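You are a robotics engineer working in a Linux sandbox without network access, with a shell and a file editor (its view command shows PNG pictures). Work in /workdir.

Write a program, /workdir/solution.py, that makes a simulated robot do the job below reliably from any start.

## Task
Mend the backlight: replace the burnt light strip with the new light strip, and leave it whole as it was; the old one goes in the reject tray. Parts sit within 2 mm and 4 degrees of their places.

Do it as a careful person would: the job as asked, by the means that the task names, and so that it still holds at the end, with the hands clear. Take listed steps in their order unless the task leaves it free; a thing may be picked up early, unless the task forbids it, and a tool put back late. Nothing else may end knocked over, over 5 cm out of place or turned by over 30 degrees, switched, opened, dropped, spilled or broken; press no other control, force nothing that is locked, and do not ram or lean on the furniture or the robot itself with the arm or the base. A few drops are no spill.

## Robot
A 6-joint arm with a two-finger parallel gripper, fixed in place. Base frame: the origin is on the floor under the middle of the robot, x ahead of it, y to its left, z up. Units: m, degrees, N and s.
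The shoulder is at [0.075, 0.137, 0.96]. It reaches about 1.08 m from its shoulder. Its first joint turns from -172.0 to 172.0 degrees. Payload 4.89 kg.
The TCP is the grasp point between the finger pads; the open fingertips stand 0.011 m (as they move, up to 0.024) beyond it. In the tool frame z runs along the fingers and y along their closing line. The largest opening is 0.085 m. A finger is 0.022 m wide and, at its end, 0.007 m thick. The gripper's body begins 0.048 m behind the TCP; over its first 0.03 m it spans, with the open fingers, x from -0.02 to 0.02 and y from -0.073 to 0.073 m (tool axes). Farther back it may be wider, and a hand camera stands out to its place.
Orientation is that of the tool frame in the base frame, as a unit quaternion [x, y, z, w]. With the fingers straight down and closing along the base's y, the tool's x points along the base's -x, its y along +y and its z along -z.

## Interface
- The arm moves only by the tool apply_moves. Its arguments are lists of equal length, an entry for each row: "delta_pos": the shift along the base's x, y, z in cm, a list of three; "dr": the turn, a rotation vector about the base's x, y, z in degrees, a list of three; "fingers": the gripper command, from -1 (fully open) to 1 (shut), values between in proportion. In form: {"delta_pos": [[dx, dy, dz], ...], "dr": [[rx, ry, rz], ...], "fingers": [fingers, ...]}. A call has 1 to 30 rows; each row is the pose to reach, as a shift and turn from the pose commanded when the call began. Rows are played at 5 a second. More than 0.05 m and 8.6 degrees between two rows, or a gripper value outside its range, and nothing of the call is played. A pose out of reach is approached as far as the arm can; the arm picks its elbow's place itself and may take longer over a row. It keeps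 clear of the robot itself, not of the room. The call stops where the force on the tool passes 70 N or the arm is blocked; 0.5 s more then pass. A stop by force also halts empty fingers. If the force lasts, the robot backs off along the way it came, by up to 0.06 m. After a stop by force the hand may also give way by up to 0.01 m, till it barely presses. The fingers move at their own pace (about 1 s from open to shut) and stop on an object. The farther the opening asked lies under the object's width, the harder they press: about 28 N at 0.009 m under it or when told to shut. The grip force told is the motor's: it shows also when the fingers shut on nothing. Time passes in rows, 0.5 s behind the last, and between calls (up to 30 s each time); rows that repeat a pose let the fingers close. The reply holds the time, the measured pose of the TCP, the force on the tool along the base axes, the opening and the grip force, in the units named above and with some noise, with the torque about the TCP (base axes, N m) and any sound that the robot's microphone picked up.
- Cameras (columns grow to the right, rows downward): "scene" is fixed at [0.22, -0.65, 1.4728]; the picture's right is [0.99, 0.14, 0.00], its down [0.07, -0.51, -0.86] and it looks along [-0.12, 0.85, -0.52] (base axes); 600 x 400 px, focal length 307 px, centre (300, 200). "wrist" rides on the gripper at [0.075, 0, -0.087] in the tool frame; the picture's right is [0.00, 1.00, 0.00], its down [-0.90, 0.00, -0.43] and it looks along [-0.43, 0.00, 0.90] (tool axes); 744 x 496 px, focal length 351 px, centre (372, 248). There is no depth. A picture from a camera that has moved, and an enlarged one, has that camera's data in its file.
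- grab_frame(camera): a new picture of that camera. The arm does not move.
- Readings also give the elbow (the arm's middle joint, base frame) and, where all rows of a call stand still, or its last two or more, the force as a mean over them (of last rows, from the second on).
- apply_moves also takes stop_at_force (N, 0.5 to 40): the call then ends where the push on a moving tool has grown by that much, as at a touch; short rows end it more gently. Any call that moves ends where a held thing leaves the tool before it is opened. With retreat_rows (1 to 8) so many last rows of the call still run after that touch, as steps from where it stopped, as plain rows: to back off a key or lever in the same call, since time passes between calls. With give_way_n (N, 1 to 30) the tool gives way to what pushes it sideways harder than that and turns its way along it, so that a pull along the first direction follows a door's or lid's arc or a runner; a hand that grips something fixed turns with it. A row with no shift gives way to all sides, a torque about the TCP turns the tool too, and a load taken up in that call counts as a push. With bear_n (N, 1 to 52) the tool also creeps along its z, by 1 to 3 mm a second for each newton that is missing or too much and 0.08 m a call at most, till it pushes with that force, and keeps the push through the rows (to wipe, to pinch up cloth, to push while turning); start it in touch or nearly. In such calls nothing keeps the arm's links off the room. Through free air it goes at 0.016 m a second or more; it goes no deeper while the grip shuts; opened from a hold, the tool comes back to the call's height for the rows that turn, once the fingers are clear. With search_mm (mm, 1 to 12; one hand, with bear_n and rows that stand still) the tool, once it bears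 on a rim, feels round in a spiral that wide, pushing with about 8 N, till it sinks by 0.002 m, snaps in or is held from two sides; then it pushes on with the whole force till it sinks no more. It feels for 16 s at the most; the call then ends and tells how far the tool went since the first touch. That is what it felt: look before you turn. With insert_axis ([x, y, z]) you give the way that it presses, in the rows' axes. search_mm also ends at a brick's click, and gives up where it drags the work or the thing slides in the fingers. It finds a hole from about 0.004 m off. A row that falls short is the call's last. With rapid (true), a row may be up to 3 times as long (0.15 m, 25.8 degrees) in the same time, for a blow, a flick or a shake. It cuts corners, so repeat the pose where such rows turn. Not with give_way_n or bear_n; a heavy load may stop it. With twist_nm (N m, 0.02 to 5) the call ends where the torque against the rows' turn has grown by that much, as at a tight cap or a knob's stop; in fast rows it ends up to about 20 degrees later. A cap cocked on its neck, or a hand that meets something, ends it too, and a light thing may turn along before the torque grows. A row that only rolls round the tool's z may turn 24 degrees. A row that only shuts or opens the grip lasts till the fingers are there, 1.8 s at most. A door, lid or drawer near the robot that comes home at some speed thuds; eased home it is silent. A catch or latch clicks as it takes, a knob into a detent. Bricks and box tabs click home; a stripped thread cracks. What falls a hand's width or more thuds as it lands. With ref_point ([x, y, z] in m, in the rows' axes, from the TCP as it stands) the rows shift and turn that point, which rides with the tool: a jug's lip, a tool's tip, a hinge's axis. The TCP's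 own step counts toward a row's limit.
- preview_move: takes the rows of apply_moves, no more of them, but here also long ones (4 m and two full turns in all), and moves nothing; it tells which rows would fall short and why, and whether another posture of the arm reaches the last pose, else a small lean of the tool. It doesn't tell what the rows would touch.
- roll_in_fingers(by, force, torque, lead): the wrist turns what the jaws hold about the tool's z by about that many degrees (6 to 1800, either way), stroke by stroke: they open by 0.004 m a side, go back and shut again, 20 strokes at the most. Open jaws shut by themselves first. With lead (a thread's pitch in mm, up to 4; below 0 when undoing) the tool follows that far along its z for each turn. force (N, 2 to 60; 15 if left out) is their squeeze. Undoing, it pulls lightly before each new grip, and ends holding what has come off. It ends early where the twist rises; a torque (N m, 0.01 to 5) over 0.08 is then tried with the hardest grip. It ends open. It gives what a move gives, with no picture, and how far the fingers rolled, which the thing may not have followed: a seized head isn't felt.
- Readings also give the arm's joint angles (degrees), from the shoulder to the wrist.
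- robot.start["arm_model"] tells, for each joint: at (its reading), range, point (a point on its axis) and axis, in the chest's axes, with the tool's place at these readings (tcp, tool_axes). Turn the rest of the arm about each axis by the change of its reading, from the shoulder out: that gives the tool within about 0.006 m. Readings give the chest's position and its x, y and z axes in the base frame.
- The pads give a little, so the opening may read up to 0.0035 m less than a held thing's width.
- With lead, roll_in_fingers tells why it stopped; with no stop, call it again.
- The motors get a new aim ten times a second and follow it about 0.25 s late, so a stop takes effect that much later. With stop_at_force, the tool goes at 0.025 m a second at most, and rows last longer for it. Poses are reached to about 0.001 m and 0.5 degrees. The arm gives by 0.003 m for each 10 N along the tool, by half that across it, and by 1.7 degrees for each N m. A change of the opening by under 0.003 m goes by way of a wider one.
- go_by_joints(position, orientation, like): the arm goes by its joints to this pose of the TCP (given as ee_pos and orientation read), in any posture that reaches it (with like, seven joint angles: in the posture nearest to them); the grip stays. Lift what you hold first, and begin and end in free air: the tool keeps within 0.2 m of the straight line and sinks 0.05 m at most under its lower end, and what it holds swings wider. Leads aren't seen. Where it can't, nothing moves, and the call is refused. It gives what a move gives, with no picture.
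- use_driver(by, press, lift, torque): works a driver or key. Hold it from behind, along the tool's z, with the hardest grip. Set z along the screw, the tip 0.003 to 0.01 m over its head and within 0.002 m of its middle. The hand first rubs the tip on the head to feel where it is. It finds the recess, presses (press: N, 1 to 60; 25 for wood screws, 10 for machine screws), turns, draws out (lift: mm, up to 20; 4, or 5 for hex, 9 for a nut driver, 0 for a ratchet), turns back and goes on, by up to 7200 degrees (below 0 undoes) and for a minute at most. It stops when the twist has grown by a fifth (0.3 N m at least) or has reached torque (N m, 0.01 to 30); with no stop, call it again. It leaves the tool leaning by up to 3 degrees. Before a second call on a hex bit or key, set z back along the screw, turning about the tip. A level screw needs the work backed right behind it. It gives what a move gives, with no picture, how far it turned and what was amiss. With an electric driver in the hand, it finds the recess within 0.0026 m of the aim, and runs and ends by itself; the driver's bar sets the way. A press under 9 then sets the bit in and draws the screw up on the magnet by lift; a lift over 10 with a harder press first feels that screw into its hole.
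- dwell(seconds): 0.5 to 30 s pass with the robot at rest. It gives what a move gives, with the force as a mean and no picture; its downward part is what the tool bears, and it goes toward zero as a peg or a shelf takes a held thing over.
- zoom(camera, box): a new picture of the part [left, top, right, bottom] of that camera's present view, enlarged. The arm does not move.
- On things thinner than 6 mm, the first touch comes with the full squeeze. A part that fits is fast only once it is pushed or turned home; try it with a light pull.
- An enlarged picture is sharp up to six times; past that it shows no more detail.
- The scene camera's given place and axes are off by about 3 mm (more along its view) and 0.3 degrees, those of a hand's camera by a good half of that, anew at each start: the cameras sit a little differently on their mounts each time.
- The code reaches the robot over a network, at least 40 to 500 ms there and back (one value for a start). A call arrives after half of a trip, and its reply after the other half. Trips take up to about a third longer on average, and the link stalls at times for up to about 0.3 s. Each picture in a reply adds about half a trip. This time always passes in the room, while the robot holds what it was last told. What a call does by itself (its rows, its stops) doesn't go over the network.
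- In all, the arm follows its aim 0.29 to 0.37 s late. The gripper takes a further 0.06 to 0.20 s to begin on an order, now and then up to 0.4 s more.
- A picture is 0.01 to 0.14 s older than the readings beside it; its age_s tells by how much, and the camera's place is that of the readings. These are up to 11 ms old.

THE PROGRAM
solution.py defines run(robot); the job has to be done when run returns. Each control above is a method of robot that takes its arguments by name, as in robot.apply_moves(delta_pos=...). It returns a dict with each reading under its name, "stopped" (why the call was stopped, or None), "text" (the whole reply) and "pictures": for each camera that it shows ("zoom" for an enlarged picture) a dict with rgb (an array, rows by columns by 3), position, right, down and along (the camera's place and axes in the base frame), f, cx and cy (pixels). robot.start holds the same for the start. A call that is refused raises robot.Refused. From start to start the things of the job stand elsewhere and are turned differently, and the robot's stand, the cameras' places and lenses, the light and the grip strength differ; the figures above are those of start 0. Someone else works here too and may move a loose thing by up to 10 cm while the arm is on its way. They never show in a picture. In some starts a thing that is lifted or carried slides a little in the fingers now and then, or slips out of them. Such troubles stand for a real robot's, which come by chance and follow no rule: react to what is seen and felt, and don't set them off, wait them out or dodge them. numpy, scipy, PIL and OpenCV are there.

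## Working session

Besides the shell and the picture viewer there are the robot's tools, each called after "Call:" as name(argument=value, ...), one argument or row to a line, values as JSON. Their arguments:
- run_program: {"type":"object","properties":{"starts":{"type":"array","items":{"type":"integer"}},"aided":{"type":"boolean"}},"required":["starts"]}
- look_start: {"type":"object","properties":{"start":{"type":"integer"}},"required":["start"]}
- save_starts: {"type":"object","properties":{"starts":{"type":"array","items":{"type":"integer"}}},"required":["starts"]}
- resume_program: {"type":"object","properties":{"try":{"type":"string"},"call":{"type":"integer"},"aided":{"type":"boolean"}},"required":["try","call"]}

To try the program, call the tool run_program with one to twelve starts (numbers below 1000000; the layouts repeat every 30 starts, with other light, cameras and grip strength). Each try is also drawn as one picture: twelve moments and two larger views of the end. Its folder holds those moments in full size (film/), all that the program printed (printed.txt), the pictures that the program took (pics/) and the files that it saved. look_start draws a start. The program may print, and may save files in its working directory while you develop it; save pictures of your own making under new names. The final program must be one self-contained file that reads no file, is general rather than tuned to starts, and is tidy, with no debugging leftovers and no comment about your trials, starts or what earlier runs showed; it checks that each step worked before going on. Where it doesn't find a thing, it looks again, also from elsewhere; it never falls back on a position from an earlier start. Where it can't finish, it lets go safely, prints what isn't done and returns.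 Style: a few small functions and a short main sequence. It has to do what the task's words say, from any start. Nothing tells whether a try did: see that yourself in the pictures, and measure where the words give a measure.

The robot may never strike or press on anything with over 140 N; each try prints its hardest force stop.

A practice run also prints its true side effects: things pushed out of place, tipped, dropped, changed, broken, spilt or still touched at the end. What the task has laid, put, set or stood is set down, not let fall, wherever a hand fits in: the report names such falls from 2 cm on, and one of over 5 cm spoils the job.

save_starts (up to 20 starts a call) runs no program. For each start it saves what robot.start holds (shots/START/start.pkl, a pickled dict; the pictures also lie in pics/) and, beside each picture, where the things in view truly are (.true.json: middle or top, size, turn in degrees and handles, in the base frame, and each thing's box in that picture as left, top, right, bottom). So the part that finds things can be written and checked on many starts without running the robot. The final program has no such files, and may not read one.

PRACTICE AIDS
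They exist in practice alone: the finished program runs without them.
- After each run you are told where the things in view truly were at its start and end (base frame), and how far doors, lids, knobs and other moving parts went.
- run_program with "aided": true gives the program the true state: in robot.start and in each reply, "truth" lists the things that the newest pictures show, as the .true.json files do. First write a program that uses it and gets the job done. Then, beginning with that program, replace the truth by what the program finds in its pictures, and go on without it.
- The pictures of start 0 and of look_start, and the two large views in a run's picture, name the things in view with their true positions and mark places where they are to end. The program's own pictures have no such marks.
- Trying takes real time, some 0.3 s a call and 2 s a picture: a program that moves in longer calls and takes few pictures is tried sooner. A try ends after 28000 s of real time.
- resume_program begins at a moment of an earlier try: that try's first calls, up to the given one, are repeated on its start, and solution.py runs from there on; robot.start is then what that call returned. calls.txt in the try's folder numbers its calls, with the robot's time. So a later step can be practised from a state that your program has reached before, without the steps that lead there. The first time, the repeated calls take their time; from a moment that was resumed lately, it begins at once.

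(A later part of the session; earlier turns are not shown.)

View /tmp/a.png

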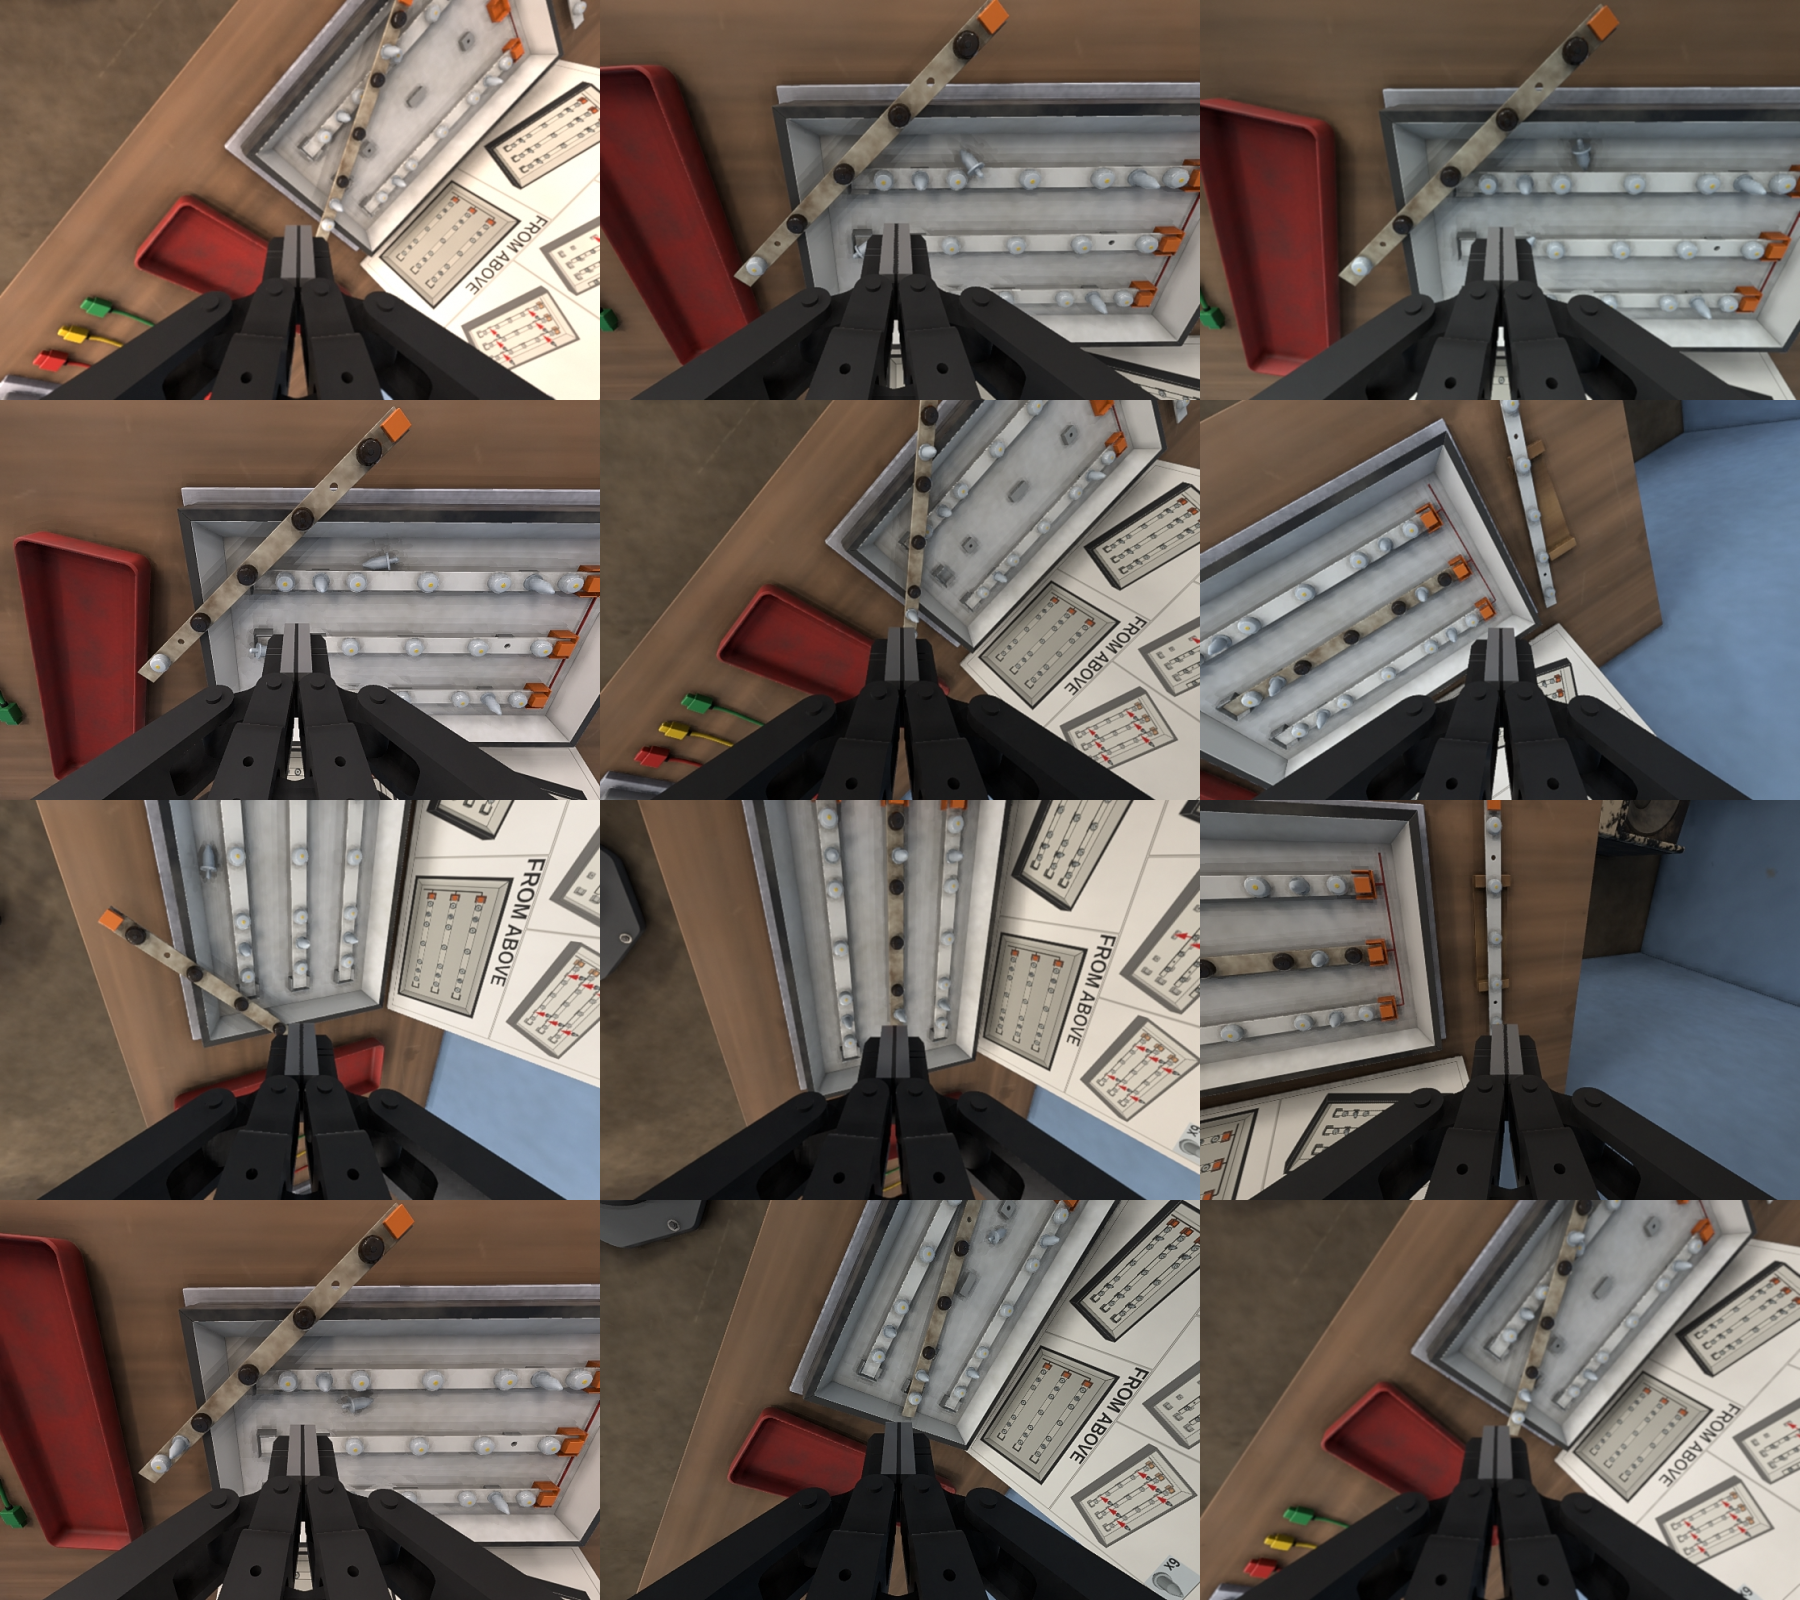

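```bash
cd /workdir && cat build.sh && wc -l dev/*.py && cat dev/core.py
```

```text
#!/bin/bash
cd /workdir; cat dev/core.py dev/job.py "$@" > solution.py; python3 -c "import solution"
   36 dev/ba.py
    2 dev/cfg.py
  320 dev/core.py
   84 dev/debug.py
   17 dev/e1.py
   43 dev/e10.py
   36 dev/e2.py
   26 dev/e3.py
   28 dev/e4.py
   23 dev/e5.py
   20 dev/e6.py
   21 dev/e7.py
   76 dev/e8.py
   31 dev/e9.py
   11 dev/ed.py
    9 dev/io_.py
  285 dev/job.py
   62 dev/lib.py
   29 dev/meas.py
   23 dev/rp.py
   12 dev/t1.py
   10 dev/t2.py
   12 dev/t3.py
   29 dev/x1.py
   27 dev/x2.py
 1272 total
"""Replaces the burnt light strip of a backlight panel.

The two support pins cannot stand by themselves, so they are only unsnapped and
ride out in the burnt strip, which waits across a corner of the panel until the
new strip is in and the pins have been moved over.
"""
import itertools

import cv2
import numpy as np
from scipy import ndimage
from scipy.optimize import least_squares, minimize
from scipy.spatial.transform import Rotation

UP = np.array([0.0, 0.0, 1.0])
BENCH_GUESS = 0.74

# A strip's frame lies in the middle of its top face, x towards its plug.
# The panel's frame is that of its middle strip; a pin's lies under its flange.
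OUTER_ROWS = (-0.06, 0.06)
LENSES = np.array([-0.11, -0.055, 0.0, 0.055, 0.11])
HOLES = (0.0825, -0.0825)
PLUG = np.array([0.129, 0.0, 0.005])
DOT_Z, DARK_LENS_Z = 0.0076, 0.0025
RIM_Z, FLOOR_Z, BENCH_Z = 0.012, -0.008, -0.036
STRIP_WIDTH, STRIP_THICKNESS, PIN_WIDTH = 0.016, 0.002, 0.009
PIN_PROFILE = (((0.0015, 0.0044), (0.0122, 0.0044), (0.020, 0.0011)),
               ((0.0, 0.00685), (0.0015, 0.00685)),
               ((-0.007, 0.001), (-0.0055, 0.002), (0.0, 0.002)))
TRAY_SIZE, TRAY_RIM, TRAY_FLOOR = (0.31, 0.095), 0.026, 0.004

FINGERTIP, FULL_OPENING = 0.0242, 0.085
STRIP_GRIP, PIN_GRIP = FINGERTIP - 0.0065, FINGERTIP + 0.003
CARRY_Z, TRAVEL_Z = 0.062, 0.08


class Trouble(Exception):
    """A step did not work out; a new look may lead to another try."""


# ---------------------------------------------------------------- geometry

class Pose:
    def __init__(self, place=(0, 0, 0), turn=Rotation.identity()):
        self.place, self.turn = np.array(place, float), turn

    def __call__(self, points):
        return self.place + np.asarray(points, float) @ self.turn.as_matrix().T

    def __mul__(self, other):
        return Pose(self(other.place), self.turn * other.turn)

    def inv(self):
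        return Pose(-self.turn.inv().apply(self.place), self.turn.inv())

    def raised(self, height):
        return Pose(self.place + height * UP, self.turn)

    @property
    def heading(self):
        return bearing(self.turn.apply([1, 0, 0]))

    @property
    def tilt(self):
        return np.degrees(np.arccos(np.clip(self.turn.apply(UP)[2], -1, 1)))


def at(x=0.0, y=0.0, z=0.0, yaw=0.0, pitch=0.0, roll=0.0):
    return Pose((x, y, z), Rotation.from_euler("ZYX", [yaw, pitch, roll], degrees=True))


def bearing(vector):
    return np.degrees(np.arctan2(vector[1], vector[0]))


def length(vectors):
    return np.linalg.norm(vectors, axis=-1)


def wrist_twist(tool):
    """About the last joint's angle: 0 with the hand camera towards the robot."""
    return (bearing(tool.place) - 8 - tool.heading) % 360 - 180


def lens_points(rows=(0.0,), height=DOT_Z):
    return np.array([[x, y, height] for y in rows for x in LENSES])


# ---------------------------------------------------------------- pictures

class View:
    """A picture with the pose of its camera."""

    def __init__(self, picture, tool, mount):
        self.tool, self.camera = tool, tool * mount
        self.rgb = picture["rgb"].astype(np.float32) / 255
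        soft = blur(self.rgb, 1.2) + 0.03
        self.blueness = np.log(soft[..., 2] / soft[..., 0])
        self.darkness = blur(0.1 / (self.rgb.mean(2) + 0.15), 1.2)
        self.focal, self.centre = picture["f"], np.array([picture["cx"], picture["cy"]]) - 0.5

    def project(self, points):
        local = (points - self.camera.place) @ self.camera.turn.as_matrix()
        return self.centre + self.focal * local[..., :2] / np.maximum(local[..., 2:], 1e-3)

    def on_level(self, pixels, z):
        flat = (np.reshape(pixels, (-1, 2)) - self.centre) / self.focal
        rays = np.c_[flat, np.ones(len(flat))] @ self.camera.turn.as_matrix().T
        return self.camera.place + rays * (z - self.camera.place[2]) / np.minimum(rays[:, 2:], -1e-3)

    def plan(self, middle, half, pitch):
        """The picture redrawn from above on the level of `middle`, and each cell's place."""
        steps = np.arange(-half, half, pitch)
        cells = middle + np.stack([*np.meshgrid(steps, steps), np.zeros((len(steps),) * 2)], -1)
        pixels = self.project(cells).astype(np.float32)
        seen = cv2.remap(np.ones(self.rgb.shape[:2], np.uint8), pixels, None, cv2.INTER_NEAREST)
        return cv2.remap(self.rgb, pixels, None, cv2.INTER_LINEAR, borderMode=cv2.BORDER_REPLICATE), cells, seen


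def camera_pose(picture):
    return Pose(picture["position"], Rotation.from_matrix(np.transpose([picture[k] for k in ("right", "down", "along")])))


def blur(image, sigma):
    return cv2.GaussianBlur(image, (0, 0), sigma)


def sample(image, pixels):
    rows_first = np.moveaxis(np.atleast_2d(pixels), -1, 0)[::-1]
    return ndimage.map_coordinates(image, rows_first, order=1, mode="nearest").reshape(np.shape(pixels)[:-1])


def coloured(rgb, hue, spread, saturation):
    h, s, v = cv2.split(cv2.cvtColor(blur(rgb, 0.8), cv2.COLOR_RGB2HSV))
    return ((abs((h - hue + 180) % 360 - 180) < spread) & (s > saturation) & (v > 0.12)).astype(np.uint8)


def orange(rgb):
    return coloured(rgb, 23, 10, 0.66)


def red(rgb):
    return coloured(rgb, 0, 11, 0.52)


def lens_marks(view, middle, half, dark=False):
    """Pixels that look like the yellow dot of a sound lens, or like a burnt lens."""
    pitch, sigma, radius, least = (0.001, 4.5, 12, 0.3) if dark else (0.0005, 2.0, 9, 0.05)
    rgb, cells, seen = view.plan(middle, half, pitch)
    value = np.maximum(rgb[..., 0], rgb[..., 2]) + 0.05
    signal = blur(-np.log(value) if dark else (rgb[..., 1] - rgb[..., 2]) / value, 1.4)
    peak = blur(signal, sigma) - blur(signal, 1.5 * sigma)
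    i, j = np.nonzero((peak == cv2.dilate(peak, np.ones((9, 9)))) & (peak > least / 10) & (dark | (value > 0.2))
                      & (cv2.erode(seen, np.ones((2 * radius + 1,) * 2), borderValue=0) > 0))
    ring = [signal[i + round(radius * np.sin(a)), j + round(radius * np.cos(a))] for a in np.arange(16) * np.pi / 8]
    stands_out = signal[i, j] - np.sort(ring, 0)[-4 if dark else -1] > least
    i, j = i[stands_out], j[stands_out]
    shift = [(a - b) / (2 * (a + b - 2 * peak[i, j]) - 1e-9)
             for a, b in ((peak[i, j - 1], peak[i, j + 1]), (peak[i - 1, j], peak[i + 1, j]))]
    return view.project(cells[i, j] + pitch * np.c_[shift[0], shift[1], np.zeros(len(i))])


def pair_up(view, points, marks, reach):
    """Which points have a mark within `reach` metres, and those marks."""
    if not len(marks):
        return np.zeros(len(points), bool), marks
    gaps = length(view.project(points)[:, None] - marks) * length(points - view.camera.place)[:, None] / view.focal
    found = gaps.min(1) < reach
    return found, marks[gaps.argmin(1)[found]]


def fit(pose, sightings, slack):
    """Moves `pose` so that its points meet their pixels; `slack` says how far each of its six figures may be off.

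    A sighting is (view, points, pixels) or, for an outline, (view, points, pixels, normals).
    """
    def misses(change):
        moved, parts = pose * at(*change * slack), []
        for view, points, pixels, *normals in sightings:
            gaps = view.project(moved(points)) - pixels
            parts.append((gaps * normals[0]).sum(1) if normals else gaps.ravel() / 0.4)
        return np.concatenate(parts)

    def costs(change):
        gaps = misses(change)
        return np.r_[gaps / (1 + gaps ** 2 / 4) ** 0.25, change]
    best = least_squares(costs, np.zeros(6), xtol=1e-5, ftol=1e-5).x
    return pose * at(*best * slack), abs(misses(best))


def spot_panel(view):
    """Rough poses of the panel, known by its three orange sockets in a row."""
    _, _, stats, middles = cv2.connectedComponentsWithStats(cv2.dilate(orange(view.rgb), np.ones((3, 3))))
    sockets = view.on_level(middles[1:][stats[1:, cv2.CC_STAT_AREA] > 30], BENCH_GUESS - BENCH_Z + PLUG[2])
    for left, right in itertools.permutations(sockets, 2):
        middle = (left + right) / 2
        if abs(length(left - right) - 0.12) < 0.02 and length(sockets - middle).min() < 0.012:
            yield at(*middle, yaw=bearing(left - right) - 90) * at(*-PLUG)


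def calibrate(panel, mount, sightings):
    """The panel's pose and the camera's true place on the hand, from views in several directions."""
    def unpack(x):
        return panel * at(*x[:3] / 1000, x[3]), mount * at(*x[4:7] / 1000, *x[7:] / 5)

    def misses(x):
        moved, shifted = unpack(x)
        for view, _, _ in sightings:
            view.camera = view.tool * shifted
        return np.concatenate([(view.project(moved(points)) - pixels).ravel() / 0.3
                               for view, points, pixels in sightings] + [x[4:] / 2])
    best = least_squares(misses, np.zeros(10), loss="soft_l1")
    if np.median(abs(best.fun)) > 1.5:
        raise Trouble("the views of the panel do not agree")
    return unpack(best.x)


def strip_marks(view, middle, half, burnt):
    return lens_marks(view, middle, half), lens_marks(view, middle, half, True) if burnt else np.zeros((0, 2))


def strip_sighting(view, strip, marks, reach):
    """The strip's lenses among the (sound, burnt) marks."""
    sound, sound_pixels = pair_up(view, strip(lens_points()), marks[0], reach)
    rest = lens_points(height=DARK_LENS_Z)[~sound]
    burnt, burnt_pixels = pair_up(view, strip(rest), marks[1], reach)
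    return view, np.r_[lens_points()[sound], rest[burnt]], np.r_[sound_pixels, burnt_pixels]


def spot_strips(view, middle, half, burnt):
    """Poses of the burnt or the sound strips in view, best first: a row of lenses with a plug at its end."""
    marks = strip_marks(view, middle, half, burnt)
    places, plugs = view.on_level(np.concatenate(marks), middle[2]), blur(orange(view.rgb).astype(np.float32), 2)
    strips = []
    for (a, b), (first, last) in itertools.product(itertools.permutations(places, 2), ((4, 0), (4, 1), (3, 0))):
        scale = (LENSES[first] - LENSES[last]) / max(length(a - b), 1e-3)
        if not 0.85 < scale < 1.18 or sum(length(np.linspace(a, b, first - last + 1)[:, None] - places).min(1) < 0.01) < 4:
            continue
        strip = at(*view.camera.place + (a - view.camera.place) * scale, yaw=bearing(a - b)) * at(-LENSES[first], 0, -DOT_Z)
        sighting = strip_sighting(view, strip, marks, 0.01)
        if len(sighting[1]) < 4 or burnt != any(sighting[1][:, 2] < DOT_Z):
            continue
        strip, misses = fit(strip, [sighting], [0.05, 0.05, 0.05, 10, 5, 0])
        if misses.max() < (7 if burnt else 3) and sample(plugs, view.project(strip(PLUG))) > 0.4 and strip.tilt < 25:
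            strips.append((misses.mean() - len(misses), strip))
    return [strip for _, strip in sorted(strips, key=lambda s: s[0])]


def spot_tray(view, middle):
    """The pose of the largest red patch, and whether it is the whole tray."""
    rgb, cells, seen = view.plan(middle, 0.5, 0.002)
    patch = cv2.morphologyEx(cv2.morphologyEx(red(rgb) & seen, cv2.MORPH_CLOSE, np.ones((3, 3))), cv2.MORPH_OPEN,
                             cv2.getStructuringElement(cv2.MORPH_ELLIPSE, (17, 17)))
    outlines, _ = cv2.findContours(patch, cv2.RETR_EXTERNAL, cv2.CHAIN_APPROX_SIMPLE)
    if not outlines:
        return None, False
    (column, row), sides, angle = cv2.minAreaRect(max(outlines, key=cv2.contourArea))
    tray = at(*cells[round(row), round(column)], yaw=angle + 90 * (sides[0] < sides[1]))
    return tray, abs(np.sort(sides)[::-1] * 0.002 - TRAY_SIZE).max() < 0.012


PIN_PARTS = [np.array([[r * np.cos(a), r * np.sin(a), z] for z, r in part for a in np.arange(24) * np.pi / 12])
             for part in PIN_PROFILE]


def pin_outline(view, pin, parts):
    """The points of a pin in that pose that make its outline, and the outward normals in the picture."""
    corners = [part[cv2.convexHull(view.project(pin(part)).astype(np.float32), returnPoints=False)[:, 0]]
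               for part in parts]
    hulls = [view.project(pin(points)) for points in corners]
    sides = [np.roll(hull, -1, 0) - hull for hull in hulls]
    outward = [side[:, ::-1] * [1, -1] / (length(side)[:, None] + 1e-9) for side in sides]
    points, normals = [], []
    for k, count in zip(range(len(parts)), (70, 56, 28)):
        ends = np.cumsum(length(sides[k]))
        way = (np.arange(count) + 0.5) / count * ends[-1]
        i = np.searchsorted(ends, way)
        share = ((ends[i] - way) / length(sides[k][i]))[:, None]
        spots = corners[k][i] * share + np.roll(corners[k], -1, 0)[i] * (1 - share)
        free = np.all([(view.project(pin(spots)) @ outward[m].T - (hulls[m] * outward[m]).sum(1)).max(1) > 0
                       for m in range(len(parts)) if m != k], 0)
        points.append(spots[free])
        normals.append(outward[k][i][free])
    return np.concatenate(points), np.concatenate(normals)


def pin_sighting(view, pin, reach, held):
    """Where the pin ends, within `reach` metres of its expected outline. It is bluish, and dark between the pads."""
    points, normals = pin_outline(view, pin, (PIN_PARTS[0], PIN_PARTS[1][24:]) if held else PIN_PARTS)
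    signal = view.darkness if held else view.blueness
    if held:
        between_pads = abs(view.tool.inv()(pin(points))[:, 1]) < 0.003
        points, normals = points[between_pads], normals[between_pads]
    steps = np.linspace(-1, 1, 61) * reach * view.focal / length(pin.place - view.camera.place)
    pixels = view.project(pin(points))[:, None] + steps[:, None] * normals[:, None]
    drop = sample(signal, pixels - 2 * normals[:, None]) - sample(signal, pixels + 2 * normals[:, None])
    best = (np.sqrt(np.maximum(drop, 0)) * (1 - 0.4 * np.linspace(-1, 1, 61) ** 2)).argmax(1)
    edge = np.arange(len(best)), best
    clear = drop[edge] > 0.03
    return (view, points[clear], pixels[edge][clear], normals[clear]), len(points)


def fit_pin(views, pin, slack, held=False):
    """The pin's pose near a guess, and the share of its outline that the pictures bear out."""
    guess = pin
    for reach in (0.004, 0.003, 0.002, 0.001, 0.0005):
        sightings, counts = zip(*[pin_sighting(view, pin, reach, held) for view in views])
        pin, misses = fit(guess, sightings, slack)
    return pin, np.sum(misses < 4) / max(sum(counts), 1)


def fit_panel(view, panel, least, slack=(0.02, 0.02, 0.02, 5, 0, 0)):
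    """The panel's pose near a guess, from at least so many lenses of its outer strips, and that sighting."""
    points, marks = lens_points(OUTER_ROWS), lens_marks(view, panel([0, 0, DOT_Z]), 0.16)
    for reach in (0.02, 0.002):
        found, pixels = pair_up(view, panel(points), marks, reach)
        if found.sum() < least:
            raise Trouble("the panel is not where it was expected")
        panel, _ = fit(panel, [(view, points[found], pixels)], slack)
    return panel, (view, points[found], pixels)
```

```bash
cd /workdir && cat dev/job.py
```

```text
# ---------------------------------------------------------------- the hand

class Hand:
    """The gripper and its camera."""

    def __init__(self, robot):
        self.robot, self.reply = robot, robot.start
        self.aim, self.opening, self.safe_z = self.pose, FULL_OPENING, self.pose.place[2]
        self.mount = self.pose.inv() * camera_pose(robot.start["pictures"]["wrist"])

    @property
    def pose(self):
        return Pose(self.reply["ee_pos"], Rotation.from_quat(self.reply["orientation"]))

    def look(self, middle=None, span=None):
        """A picture, enlarged to show `span` metres around `middle` if these are given."""
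        if middle is None:
            return View(self.robot.grab_frame(camera="wrist")["pictures"]["wrist"], self.pose, self.mount)
        whole = View(self.robot.start["pictures"]["wrist"], self.pose, self.mount)
        size = np.array(whole.rgb.shape[1::-1])
        box = size * np.clip(span * whole.focal / length(middle - whole.camera.place) / size[1], 1 / 6, 1)
        corner = np.clip(whole.project(middle) - box / 2, 0, size - box)
        reply = self.robot.zoom(camera="wrist", box=[int(v) for v in np.r_[corner, corner.astype(int) + box]])
        return View(reply["pictures"]["zoom"], self.pose, self.mount)

    def move(self, goal, pace=0.03, touch=None, rest=2):
        """Goes straight to `goal` at `pace` metres a row, or till it feels `touch` newtons. Tells whether it got there."""
        while True:
            shift, spin = goal.place - self.aim.place, (goal.turn * self.aim.turn.inv()).as_rotvec(degrees=True)
            rows = max(1, int(np.ceil(max(length(shift) / pace, length(spin) / min(8, 500 * pace)))))
            shares = np.minimum(np.arange(1, min(rows + rest, 30) + 1) / rows, 1)
            self.reply = self.robot.apply_moves(
                delta_pos=np.outer(shares, 100 * shift).tolist(), dr=np.outer(shares, spin).tolist(),
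                fingers=[1 - 2 * self.opening / FULL_OPENING] * len(shares), **({"stop_at_force": touch} if touch else {}))
            share = shares[-1]
            if self.reply["stopped"]:
                turned = (self.pose.turn * self.aim.turn.inv()).as_rotvec(degrees=True)
                way, done = np.r_[shift, spin / 500], np.r_[self.pose.place - self.aim.place, turned / 500]
                share = np.clip(done @ way / (way @ way + 1e-12), 0, share)
            self.aim = Pose(self.aim.place + share * shift, Rotation.from_rotvec(share * spin, degrees=True) * self.aim.turn)
            if "measured one" in (self.reply["stopped"] or ""):
                self.aim = self.pose
            if self.reply["stopped"] and "as was asked" not in self.reply["stopped"]:
                raise Trouble(f"a move was stopped ({self.reply['stopped']})")
            if self.reply["stopped"] or rows + rest <= 30:
                return not self.reply["stopped"]

    def travel(self, goal, z=None, pace=0.03):
        """Goes over to `goal` no lower than `z`, turning the way that the wrist can."""
        z = max(self.safe_z if z is None else z, goal.place[2])
        if self.aim.place[2] < z - 0.003:
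            self.move(self.aim.raised(z - self.aim.place[2]), pace, rest=0)
        twist = wrist_twist(goal) - wrist_twist(self.aim)
        if abs(twist) > 130:
            self.move(Pose(self.aim.place, at(yaw=-twist / 2).turn * self.aim.turn), pace, rest=0)
        if goal.place[2] < z - 0.003:
            self.move(goal.raised(z - goal.place[2]), pace, rest=0)
        self.move(goal, pace)

    def lower(self, goal, touch):
        """Comes down to `goal`, at last slowly, feeling for what is in the way."""
        return self.move(goal.raised(0.006), 0.005, touch, rest=0) and self.move(goal, 0.001, touch)

    def settle(self, goal):
        """Comes down to `goal` again and again till the sticky joints leave the tool right over it."""
        for _ in range(6):
            self.move(goal.raised(0.004), 0.002, rest=0)
            self.move(goal, 0.001)
            self.aim.place += 0.4 * (self.pose.place - self.aim.place)
            if length((self.pose.place - goal.place)[:2]) < 0.0005:
                break

    def set_fingers(self, opening):
        self.opening = opening
        self.move(self.aim, rest=5)

    def check_grip(self, width, name):
        if abs(self.reply["width"] - width) > 0.003:
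            raise Trouble(f"the {name} is not in the fingers")

    def let_go(self, opening=0.026):
        self.set_fingers(max(opening, self.opening))
        self.move(self.aim.raised(0.012), 0.003, rest=0)
        self.move(self.aim.raised(max(0.0, self.safe_z - self.aim.place[2])), 0.015)


def above(thing, height, back=0.0):
    """The tool pointing down over a thing, the camera towards the thing's x."""
    return at(*thing.place, yaw=thing.heading) * at(-back, 0, height, roll=180)


def handy(thing, limit=130):
    """The thing's frame, turned half round where the wrist could not follow it."""
    return thing * at(yaw=180 * (abs(wrist_twist(thing)) > limit))


def survey(hand, thing, height, lean=0):
    """A picture from that height with the thing in the part of the view that the fingers leave free."""
    hand.travel(at(*thing.place, yaw=handy(thing, 110).heading, roll=lean) * at(0.25 * height - 0.075, 0, height - 0.087, roll=180))
    return hand.look()


# ---------------------------------------------------------------- finding things

def find_panel(hand):
    start = hand.aim
    for turn in (0, 50, -50, 100, -100):
        hand.move(Pose(start.place, at(yaw=turn).turn * start.turn).raised(max(0, BENCH_GUESS + 0.35 - start.place[2])) * at(pitch=-15))
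        for guess in spot_panel(hand.look()):
            try:
                return measure_panel(hand, fit_panel(hand.look(guess.place, 0.3), guess, 5)[0])
            except Trouble:
                continue
    raise Trouble("the panel was not found")


def measure_panel(hand, panel):
    hand.safe_z, sightings = panel.place[2] + TRAVEL_Z, []
    for x, yaw, lean in ((0, 90, 25), (0.05, 180, 0), (0, 90, -25), (-0.07, 0, 0), (0.07, 0, 0)):
        panel, sighting = fit_panel(survey(hand, panel * at(x, yaw=yaw), 0.22 if lean else 0.18, lean), panel, 3)
        sightings.append(sighting)
    panel, hand.mount = calibrate(panel, hand.mount, sightings)
    return panel


def measure_strip(hand, strip, burnt):
    """The strip's exact pose, from across it and from along it."""
    sightings = []
    for yaw, least in ((90, 4), (0, 2)):
        view = survey(hand, strip * at(yaw=yaw), 0.19)
        sighting = strip_sighting(view, strip, strip_marks(view, strip([0, 0, DOT_Z]), 0.14, burnt), 0.012)
        if len(sighting[1]) < least:
            raise Trouble("the strip is not where it was expected")
        sightings.append(sighting)
        strip, misses = fit(strip, sightings, [0.02, 0.02, 0.02, 10, 5, 0])
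    if misses.max() > 7:
        raise Trouble("the views of the strip do not agree")
    return strip


def places_around(panel, *first):
    return [panel * at(*place) for place in first + SEARCH_PLACES]


def find_strip(hand, panel, burnt, first):
    for place in places_around(panel, first):
        for strip in spot_strips(survey(hand, place, 0.3), place.place, 0.32, burnt):
            if not any(sits_at(strip, panel * at(0, row), 0.012, 6) for row in OUTER_ROWS):
                return measure_strip(hand, strip, burnt)
    raise Trouble(f"the {'burnt' if burnt else 'new'} strip was not found")


def find_tray(hand, panel):
    for place in places_around(panel, (-0.3, 0.0, 0.0, 0)):
        for _ in range(3):
            tray, whole = spot_tray(survey(hand, place, 0.3), np.r_[place.place[:2], panel.place[2] + BENCH_Z + TRAY_RIM])
            if tray is None:
                break
            if whole and length((tray.place - place.place)[:2]) < 0.08:
                return tray.raised(TRAY_FLOOR - TRAY_RIM)
            place = tray * at(yaw=90)
    raise Trouble("the reject tray was not found")


def measure_pin(hand, pin):
    """The pose of an upright pin near a guess, seen from right above and at a slant."""
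    views = []
    for back in (0.075, 0.0):
        hand.travel(above(pin, 0.055, back), z=None if back else 0)
        views.append(hand.look(pin([0, 0, 0.008]), 0.04))
    pin, share = fit_pin(views, pin, [0.003, 0.003, 0.005, 0, 10, 10])
    if share < 0.6:
        raise Trouble("a pin is not where it was expected")
    return pin


def sits_at(thing, seat, metres, degrees):
    off = seat.inv() * thing
    return length(off.place) < metres and np.degrees(off.turn.magnitude()) < degrees


SEARCH_PLACES = ((0, 0, 0, 90), (0.25, 0, 0, 0), (-0.28, 0, 0, 0), (0.25, 0.05, 0, 90), (-0.28, 0.05, 0, 90), (0, 0.1, 0, 0))
PARKING = (-0.136, 0.071, RIM_Z + STRIP_THICKNESS, 45)


# ---------------------------------------------------------------- handling things

def grip(hand, goal, width, name):
    hand.opening = width + 0.011
    if length((goal.place - hand.aim.place)[:2]) > 0.01:
        hand.travel(goal.raised(0.03))
    hand.move(goal.raised(0.025), 0.005, rest=5)
    if not hand.lower(goal, 3):
        if hand.pose.place[2] > goal.place[2] + 0.005:
            raise Trouble(f"something is in the way of the {name}")
        hand.move(hand.aim.raised(0.001), 0.001)
    hand.set_fingers(0.0)
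    hand.check_grip(width, name)


def held_strip(hand, held):
    """Where the new strip sits in the fingers."""
    view, strip = hand.look(), hand.pose * held
    sighting = strip_sighting(view, strip, strip_marks(view, strip([0, 0, DOT_Z]), 0.14, False), 0.015)
    return hand.pose.inv() * fit(strip, [sighting], [0.003, 0.001, 0.002, 2, 2, 0])[0]


def carry_strip(hand, panel, strip, goal, burnt):
    grip(hand, above(handy(strip), STRIP_GRIP), STRIP_WIDTH, "strip")
    held = above(handy(strip), STRIP_GRIP).inv() * at(*strip.place, yaw=strip.heading)
    held.place = hand.pose.inv()(strip.place) * [1, 0, 1]
    hand.move(hand.aim.raised(0.012), 0.002, rest=0)
    z = panel.place[2] + (0.049 if burnt else 0.044)
    over = goal * held.inv()
    hand.travel(over.raised(z - over.place[2]), z, 0.015)
    hand.check_grip(STRIP_WIDTH, "strip")
    seen = held_strip(hand, held)
    if not burnt:
        held = seen
    hand.lower((goal * held.inv()).raised(-0.002), 2.5)
    hand.let_go()


def unsnap_pin(hand, seat):
    pin = measure_pin(hand, seat.raised(0.002))
    if pin.place[2] - seat.place[2] > 0.003:
        return True
    grip(hand, above(pin, PIN_GRIP), PIN_WIDTH, "pin")
    gripped = hand.aim
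    hand.move(gripped.raised(0.011), 0.001)
    hand.move(gripped.raised(0.003), 0.001)
    hand.let_go(0.02)


def held_pin(hand, held, slack):
    pin = hand.pose * held
    pin, share = fit_pin([hand.look(pin([0, 0, 0.008]), 0.03)], pin, slack, True)
    return hand.pose.inv() * pin if share > 0.6 else held


def move_pin(hand, panel, pin, hole):
    grip(hand, above(pin, PIN_GRIP), PIN_WIDTH, "pin")
    held = at(*hand.pose.inv()(pin.place) * [1, 0, 1], roll=180)
    hand.move(hand.aim.raised(0.012), 0.001, rest=0)
    hand.travel(above(panel * at(hole), CARRY_Z), panel.place[2] + CARRY_Z, 0.015)
    hand.check_grip(PIN_WIDTH, "pin")
    seat = fit_panel(hand.look(), panel, 3, (0.003, 0.003, 0, 0.5, 0, 0))[0] * at(hole)
    slack = [0, 0, 0.003, 0, 10, 0]
    for x, y in ((0, 0), (0, 0), (1, 0), (-1, 0), (0, 1), (0, -1), (2, 0), (-2, 0)):
        hand.move((seat * held.inv()).raised(0.017), 0.005)
        held = held_pin(hand, held, slack)
        goal = seat * at(x * 0.0012, y * 0.0012) * held.inv()
        hand.settle(goal.raised(0.0105))
        hand.move(goal.raised(-0.006), 0.001, 2)
        touch = hand.pose
        hand.move(goal.raised(-0.007), 0.001, 13)
        if "snap" in hand.reply.get("heard", "") or touch.place[2] - hand.pose.place[2] > 0.0035:
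            break
        held.place[2], slack = touch.place[2] - seat.place[2] - 0.0067, [0.003, 0, 0, 0, 10, 0]
    hand.let_go(0.02)
    return measure_pin(hand, panel * at(hole))


def run(robot):
    hand = Hand(robot)
    panel = find_panel(hand)
    try:
        for hole in HOLES:
            unsnap_pin(hand, panel * at(hole))
        carry_strip(hand, panel, measure_strip(hand, panel, True), panel * at(*PARKING), True)
        carry_strip(hand, panel, find_strip(hand, panel, False, (0.25, 0, -0.02, 0)), panel, False)
        measure_strip(hand, panel, False)
        old = measure_strip(hand, panel * at(*PARKING), True)
        for hole in HOLES:
            move_pin(hand, panel, measure_pin(hand, old * at(hole)), hole)
        tray = find_tray(hand, panel)
        old = measure_strip(hand, panel * at(*PARKING), True)
        carry_strip(hand, panel, old, handy(tray, 90).raised(STRIP_THICKNESS), True)
        survey(hand, tray * at(yaw=90), 0.3)
    except Trouble as e:
        print('TROUBLE', e)
        hand.look()
        survey(hand, at(*hand.aim.place[:2], panel.place[2], yaw=panel.heading + 90), 0.25)
```

```bash
cd /workdir && cat dev/debug.py; echo ------; cat dev/cfg.py; echo ------; cat dev/x2.py; echo -----; cat dev/rp.py; echo -----; cat dev/ed.py; echo ----; cat rep.sh; cat mont.py
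```

```text
# ---- DEBUG ----
import json as _json, traceback as _tb
np.set_printoptions(suppress=True, linewidth=200)
class _D:
    frame = None; truth = []; n = 0; depth = 0; log = []; mode = None; left = None; rng = None; drops = 1
    def arm(what, a, b):
        if _D.mode == what and _D.drops > 0 and _D.left is None: _D.left = _D.rng.uniform(a, b); _D.drops -= 1
_out = open('dbg.txt', 'w') if __name__ != 'solution' else None
_print = print
def print(*a, **k): _print(*a, file=_out, flush=True)
def _r(v, k=1): return '(' + ','.join(f'{x:.{k}f}' for x in v) + ')'
def _fmt(v):
    if isinstance(v, Pose):
        p = v if _D.frame is None else _D.frame.inv() * v
        return f'{_r(p.place * 1e3)}h{p.heading:.1f}t{p.tilt:.1f}' + (_r(np.degrees(p.turn.apply(UP)[:2])) if 1.5 < p.tilt < 30 else '')
    if isinstance(v, (float, np.floating)): return f'{v:.3f}'
    if isinstance(v, (tuple, list)): return ' '.join(_fmt(x) for x in v[:3] if isinstance(x, (Pose, float, bool, np.bool_)))
    return str(v)[:30]
def _truth(kinds):
    o = []
    for t in _D.truth:
        if any(k in t['name'] for k in kinds) and _D.frame is not None:
            l = _D.frame.inv()(t.get('centre', t.get('top'))) * 1e3
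            if 'pin' in t['name'] and abs(abs(l[1]) - 60) < 3 and abs(abs(l[0]) - 82.5) < 3 and t['tilt'] < 3: continue
            o.append(f"{t['name'][:3]}{_r(l)}h{(t['yaw'] - _D.frame.heading) % 360 - 180:.0f}t{t.get('tilt')}")
    return ' TRUE ' + ' '.join(o) if o else ''
class _Robot:
    def __init__(s, r): s.r, s.start, s.Refused, s.last = r, r.start, r.Refused, r.start
    def __getattr__(s, name):
        def call(**kw):
            cut = False
            if name == 'apply_moves' and _D.left is not None and kw['fingers'][0] > 0.99 and s.last['width'] > 0.005:
                way = length(np.array(kw['delta_pos'])) / 100
                if way[-1] > _D.left:
                    k = int(np.argmax(way > _D.left)); rows = np.minimum(np.arange(min(k + 4, 30)), len(way) - 1); cut = True
                    kw = dict(delta_pos=[kw['delta_pos'][i] for i in rows], dr=[kw['dr'][i] for i in rows], fingers=[1.0 if i < k else 1 - 2 * (s.last['width'] + 0.008) / 0.085 for i in rows])
                    _D.left = None
                else: _D.left -= way[-1]
            rep = getattr(s.r, name)(**kw); _D.n += 1
            if cut:
                rep = dict(s.r.apply_moves(delta_pos=[[0, 0, 0]] * 4, dr=[[0, 0, 0]] * 4, fingers=[1.0] * 4)); _D.n += 1
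                rep['stopped'] = 'FAKE: FAKE the held thing left the tool; the commanded pose is now the measured one'
            if 'ee_pos' in rep: s.last = rep
            if rep.get('pictures') and rep.get('truth'): _D.truth = rep['truth']
            _D.log.append(dict(n=_D.n, name=name, truth=rep.get('truth') if rep.get('pictures') else None, heard=rep.get('heard'), stopped=rep.get('stopped'),
                               aim=list(_D.hand.aim.place), mount=[list(_D.hand.mount.place), list(_D.hand.mount.turn.as_quat())],
                               **{k: s.last.get(k) for k in ('ee_pos', 'orientation', 'force', 'mean force', 'width', 'time_s', 'joint angles')}))
            if rep.get('heard') or rep.get('stopped'):
                p = np.array(s.last['ee_pos']); p = p if _D.frame is None else _D.frame.inv()(p)
                print(f"  #{_D.n} {s.last['time_s']:.0f}s", _r(p * 1e3), 'F', _r(s.last['force']), 'w', s.last['width'], rep.get('heard') or '', (rep.get('stopped') or '').split(':', 1)[-1][:14 if 'the force on' in (rep.get('stopped') or '') else 120])
            return rep
        return call
def _wrap(name, kinds=(), owner=None):
    f = getattr(owner, name, None) if owner else globals().get(name)
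    if f is None: return
    def g(*a, **k):
        n = _D.n
        try: v = f(*a, **k)
        except Trouble as e:
            print(f'#{n}-{_D.n} {name} TROUBLE {e}' + _truth(kinds)); raise
        if name == 'measure_panel':
            print('panel', _fmt(v), 'mount', _r(_D.hand.mount.place * 1e3), _r(_D.hand.mount.turn.as_euler('ZYX', degrees=True), 2))
            if _D.frame is None: _D.frame = v
        if name.startswith('held'):
            T = _D.hand.pose.inv()
            print(f'#{n}-{_D.n} {name}', 'was', _r(a[1].place * 1e3), 'is', _r(v.place * 1e3), _r((at(roll=180) * v).turn.as_euler('ZYX', degrees=True)), 'TRUE', [(_r(T(t['centre']) * 1e3), t['tilt']) for t in _D.truth if 'centre' in t and length(T(t['centre'])) < 0.045])
            return v
        print(f'#{n}-{_D.n} {name}', '' if v is None else _fmt(v), _truth(kinds))
        return v
    setattr(owner, name, g) if owner else globals().__setitem__(name, g)
_init = Hand.__init__
def _i(s, r): _init(s, r); _D.hand = s
Hand.__init__ = _i
for _n, _k in dict(measure_panel=['panel'], measure_strip=['new', 'burnt'], measure_pin=['pin'], find_tray=['tray'], held_pin=['pin'], held_strip=['new','burnt']).items(): _wrap(_n, _k)
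_run = run
def run(robot):
    _D.rng = np.random.default_rng(int(robot.start['pictures']['wrist']['rgb'].sum()))
    if MODES: _D.mode = _D.rng.choice(MODES); _D.drops = DROPS.get(_D.mode, 1); print('MODE', _D.mode)
    try: _run(_Robot(robot))
    except Exception: print(_tb.format_exc()[-900:])
    print('END', _D.n, 'calls', _D.log[-1]['time_s'] if _D.log else 0, 's', _truth(['pin', 'new', 'burnt', 'panel']))
    _json.dump(dict(log=_D.log, frame=None if _D.frame is None else [list(_D.frame.place), _D.frame.heading]), open('log.json', 'w'))
------

MODES=['new','new','new','old','old','pin','pin']; DROPS={'pin':2}
------


def run(robot):
    hand = Hand(robot)
    panel = find_panel(hand)
    try:
        if _D.mode != 'new':
            for hole in HOLES:
                unsnap_pin(hand, panel * at(hole))
            _D.arm('old', 0.02, 0.19)
            carry_strip(hand, panel, measure_strip(hand, panel, True), panel * at(*PARKING), True)
        _D.arm('new', 0.02, 0.14)
        carry_strip(hand, panel, find_strip(hand, panel, False, (0.25, 0, -0.02, 0)), panel, False)
        old = measure_strip(hand, panel * at(*PARKING), True)
        for hole in HOLES:
            try:
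                _D.arm('pin', 0.015, 0.17)
                move_pin(hand, panel, measure_pin(hand, old * at(hole)), hole)
            except Trouble:
                pass
        for x, y in ((0.05, 0), (-0.1, 0), (-0.1, 0.09), (0.05, 0.09)):
            survey(hand, panel * at(x, y, 0, 90), 0.2)
    except Trouble as e:
        print('TROUBLE', e)
        here = at(*hand.aim.place[:2], panel.place[2], yaw=hand.aim.heading)
        for yaw, lean, h in ((0, 20, 0.3), (0, -20, 0.3), (90, 0, 0.22)):
            survey(hand, here * at(yaw=yaw), h, lean)
-----
import sys,time,json,glob,re; sys.path.insert(0,'/workdir/dev')
from io_ import *
exec(open('/workdir/dev/core.py').read()+open('/workdir/dev/job.py').read())
def views(run):
    """call number -> View"""
    L=json.load(open(f'/workdir/runs/{run}/log.json')); fs=[f for f in sorted(glob.glob(f'/workdir/runs/{run}/pics/*.png'),key=lambda f:int(f.split('/')[-1].split('_')[0]))]
    es=[e for e in L['log'] if e['name'] in('zoom','grab_frame')]; fs=fs[len(fs)-len(es):]
    class D(dict):
        def __missing__(s,n):
            e,f=s.idx[n]; v=View(load(f),Pose(e['ee_pos'],Rotation.from_quat(e['orientation'])),Pose(e['mount'][0],Rotation.from_quat(e['mount'][1]))); v.file=f; v.e=e; return v
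    d=D(); d.idx={e['n']:(e,f) for e,f in zip(es,fs)}; d.log=L['log']; d.frame=at(*L['frame'][0],L['frame'][1]) if L['frame'] else None
    return d
def im8(v): return (v.rgb*255).astype(np.uint8)
def blue8(v,k=400): return np.repeat(np.clip(128+v.blueness*k,0,255).astype(np.uint8)[...,None],3,2)
def dots(im,px,c=(255,0,0),r=1):
    for p in np.reshape(px,(-1,2)): cv2.circle(im,tuple(int(x) for x in p.round()),r,c)
    return im
def sheet(ims,cols=3,w=600,out='/tmp/a.png'):
    ims=[cv2.resize(i,(w,w*2//3),interpolation=cv2.INTER_AREA) for i in ims]
    while len(ims)%cols: ims.append(ims[0]*0)
    Image.fromarray(np.vstack([np.hstack(ims[i:i+cols]) for i in range(0,len(ims),cols)])).save(out)
def pp(p,F=Pose()):
    p=F.inv()*p; return f"{np.round(p.place*1e3,1)} h{p.heading:.1f} t{p.tilt:.1f} {np.round(np.degrees(p.turn.apply(UP)[:2]),1)}"
-----
import re
def put(path,code):
    """replace top-level defs/classes by name (append if new)"""
    s=open(path).read()
    for block in re.split(r'\n\n\n(?=\S)',code.strip('\n')):
        name=re.match(r'(def|class) (\w+)',block).group(0)
        m=re.search(r'^'+name+r'\b.*?(?=\n\n\n\S|\n*\Z)',s,re.S|re.M)
        s=s[:m.start()]+block+s[m.end():] if m else s.rstrip('\n')+'\n\n\n'+block+'\n'
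    open(path,'w').write(s)
def sub(path,a,b):
    s=open(path).read(); assert s.count(a)==1,(s.count(a),a); open(path,'w').write(s.replace(a,b))
----
#!/bin/bash
# rep.sh NNN pattern
cd /workdir; for r in $(ls -dv runs/$1_*); do echo "== $r"; grep -E "$2" $r/dbg.txt | sed -e 's/; the commanded pose.*//' | cut -c1-${3:-170}; done
import sys
from PIL import Image, ImageDraw
out=sys.argv[1]; cols=int(sys.argv[2]); w=int(sys.argv[3]); fs=sys.argv[4:]
h=w*2//3
M=Image.new('RGB',(w*cols,h*((len(fs)+cols-1)//cols)))
for i,f in enumerate(fs):
    im=Image.open(f).convert('RGB'); im.thumbnail((w,h)) if im.width>w or im.height>h else None
    ImageDraw.Draw(im).text((3,3),'/'.join(f.split('/')[-3::2]),fill=(255,255,0))
    M.paste(im,(i%cols*w,i//cols*h))
M.save(out)
```

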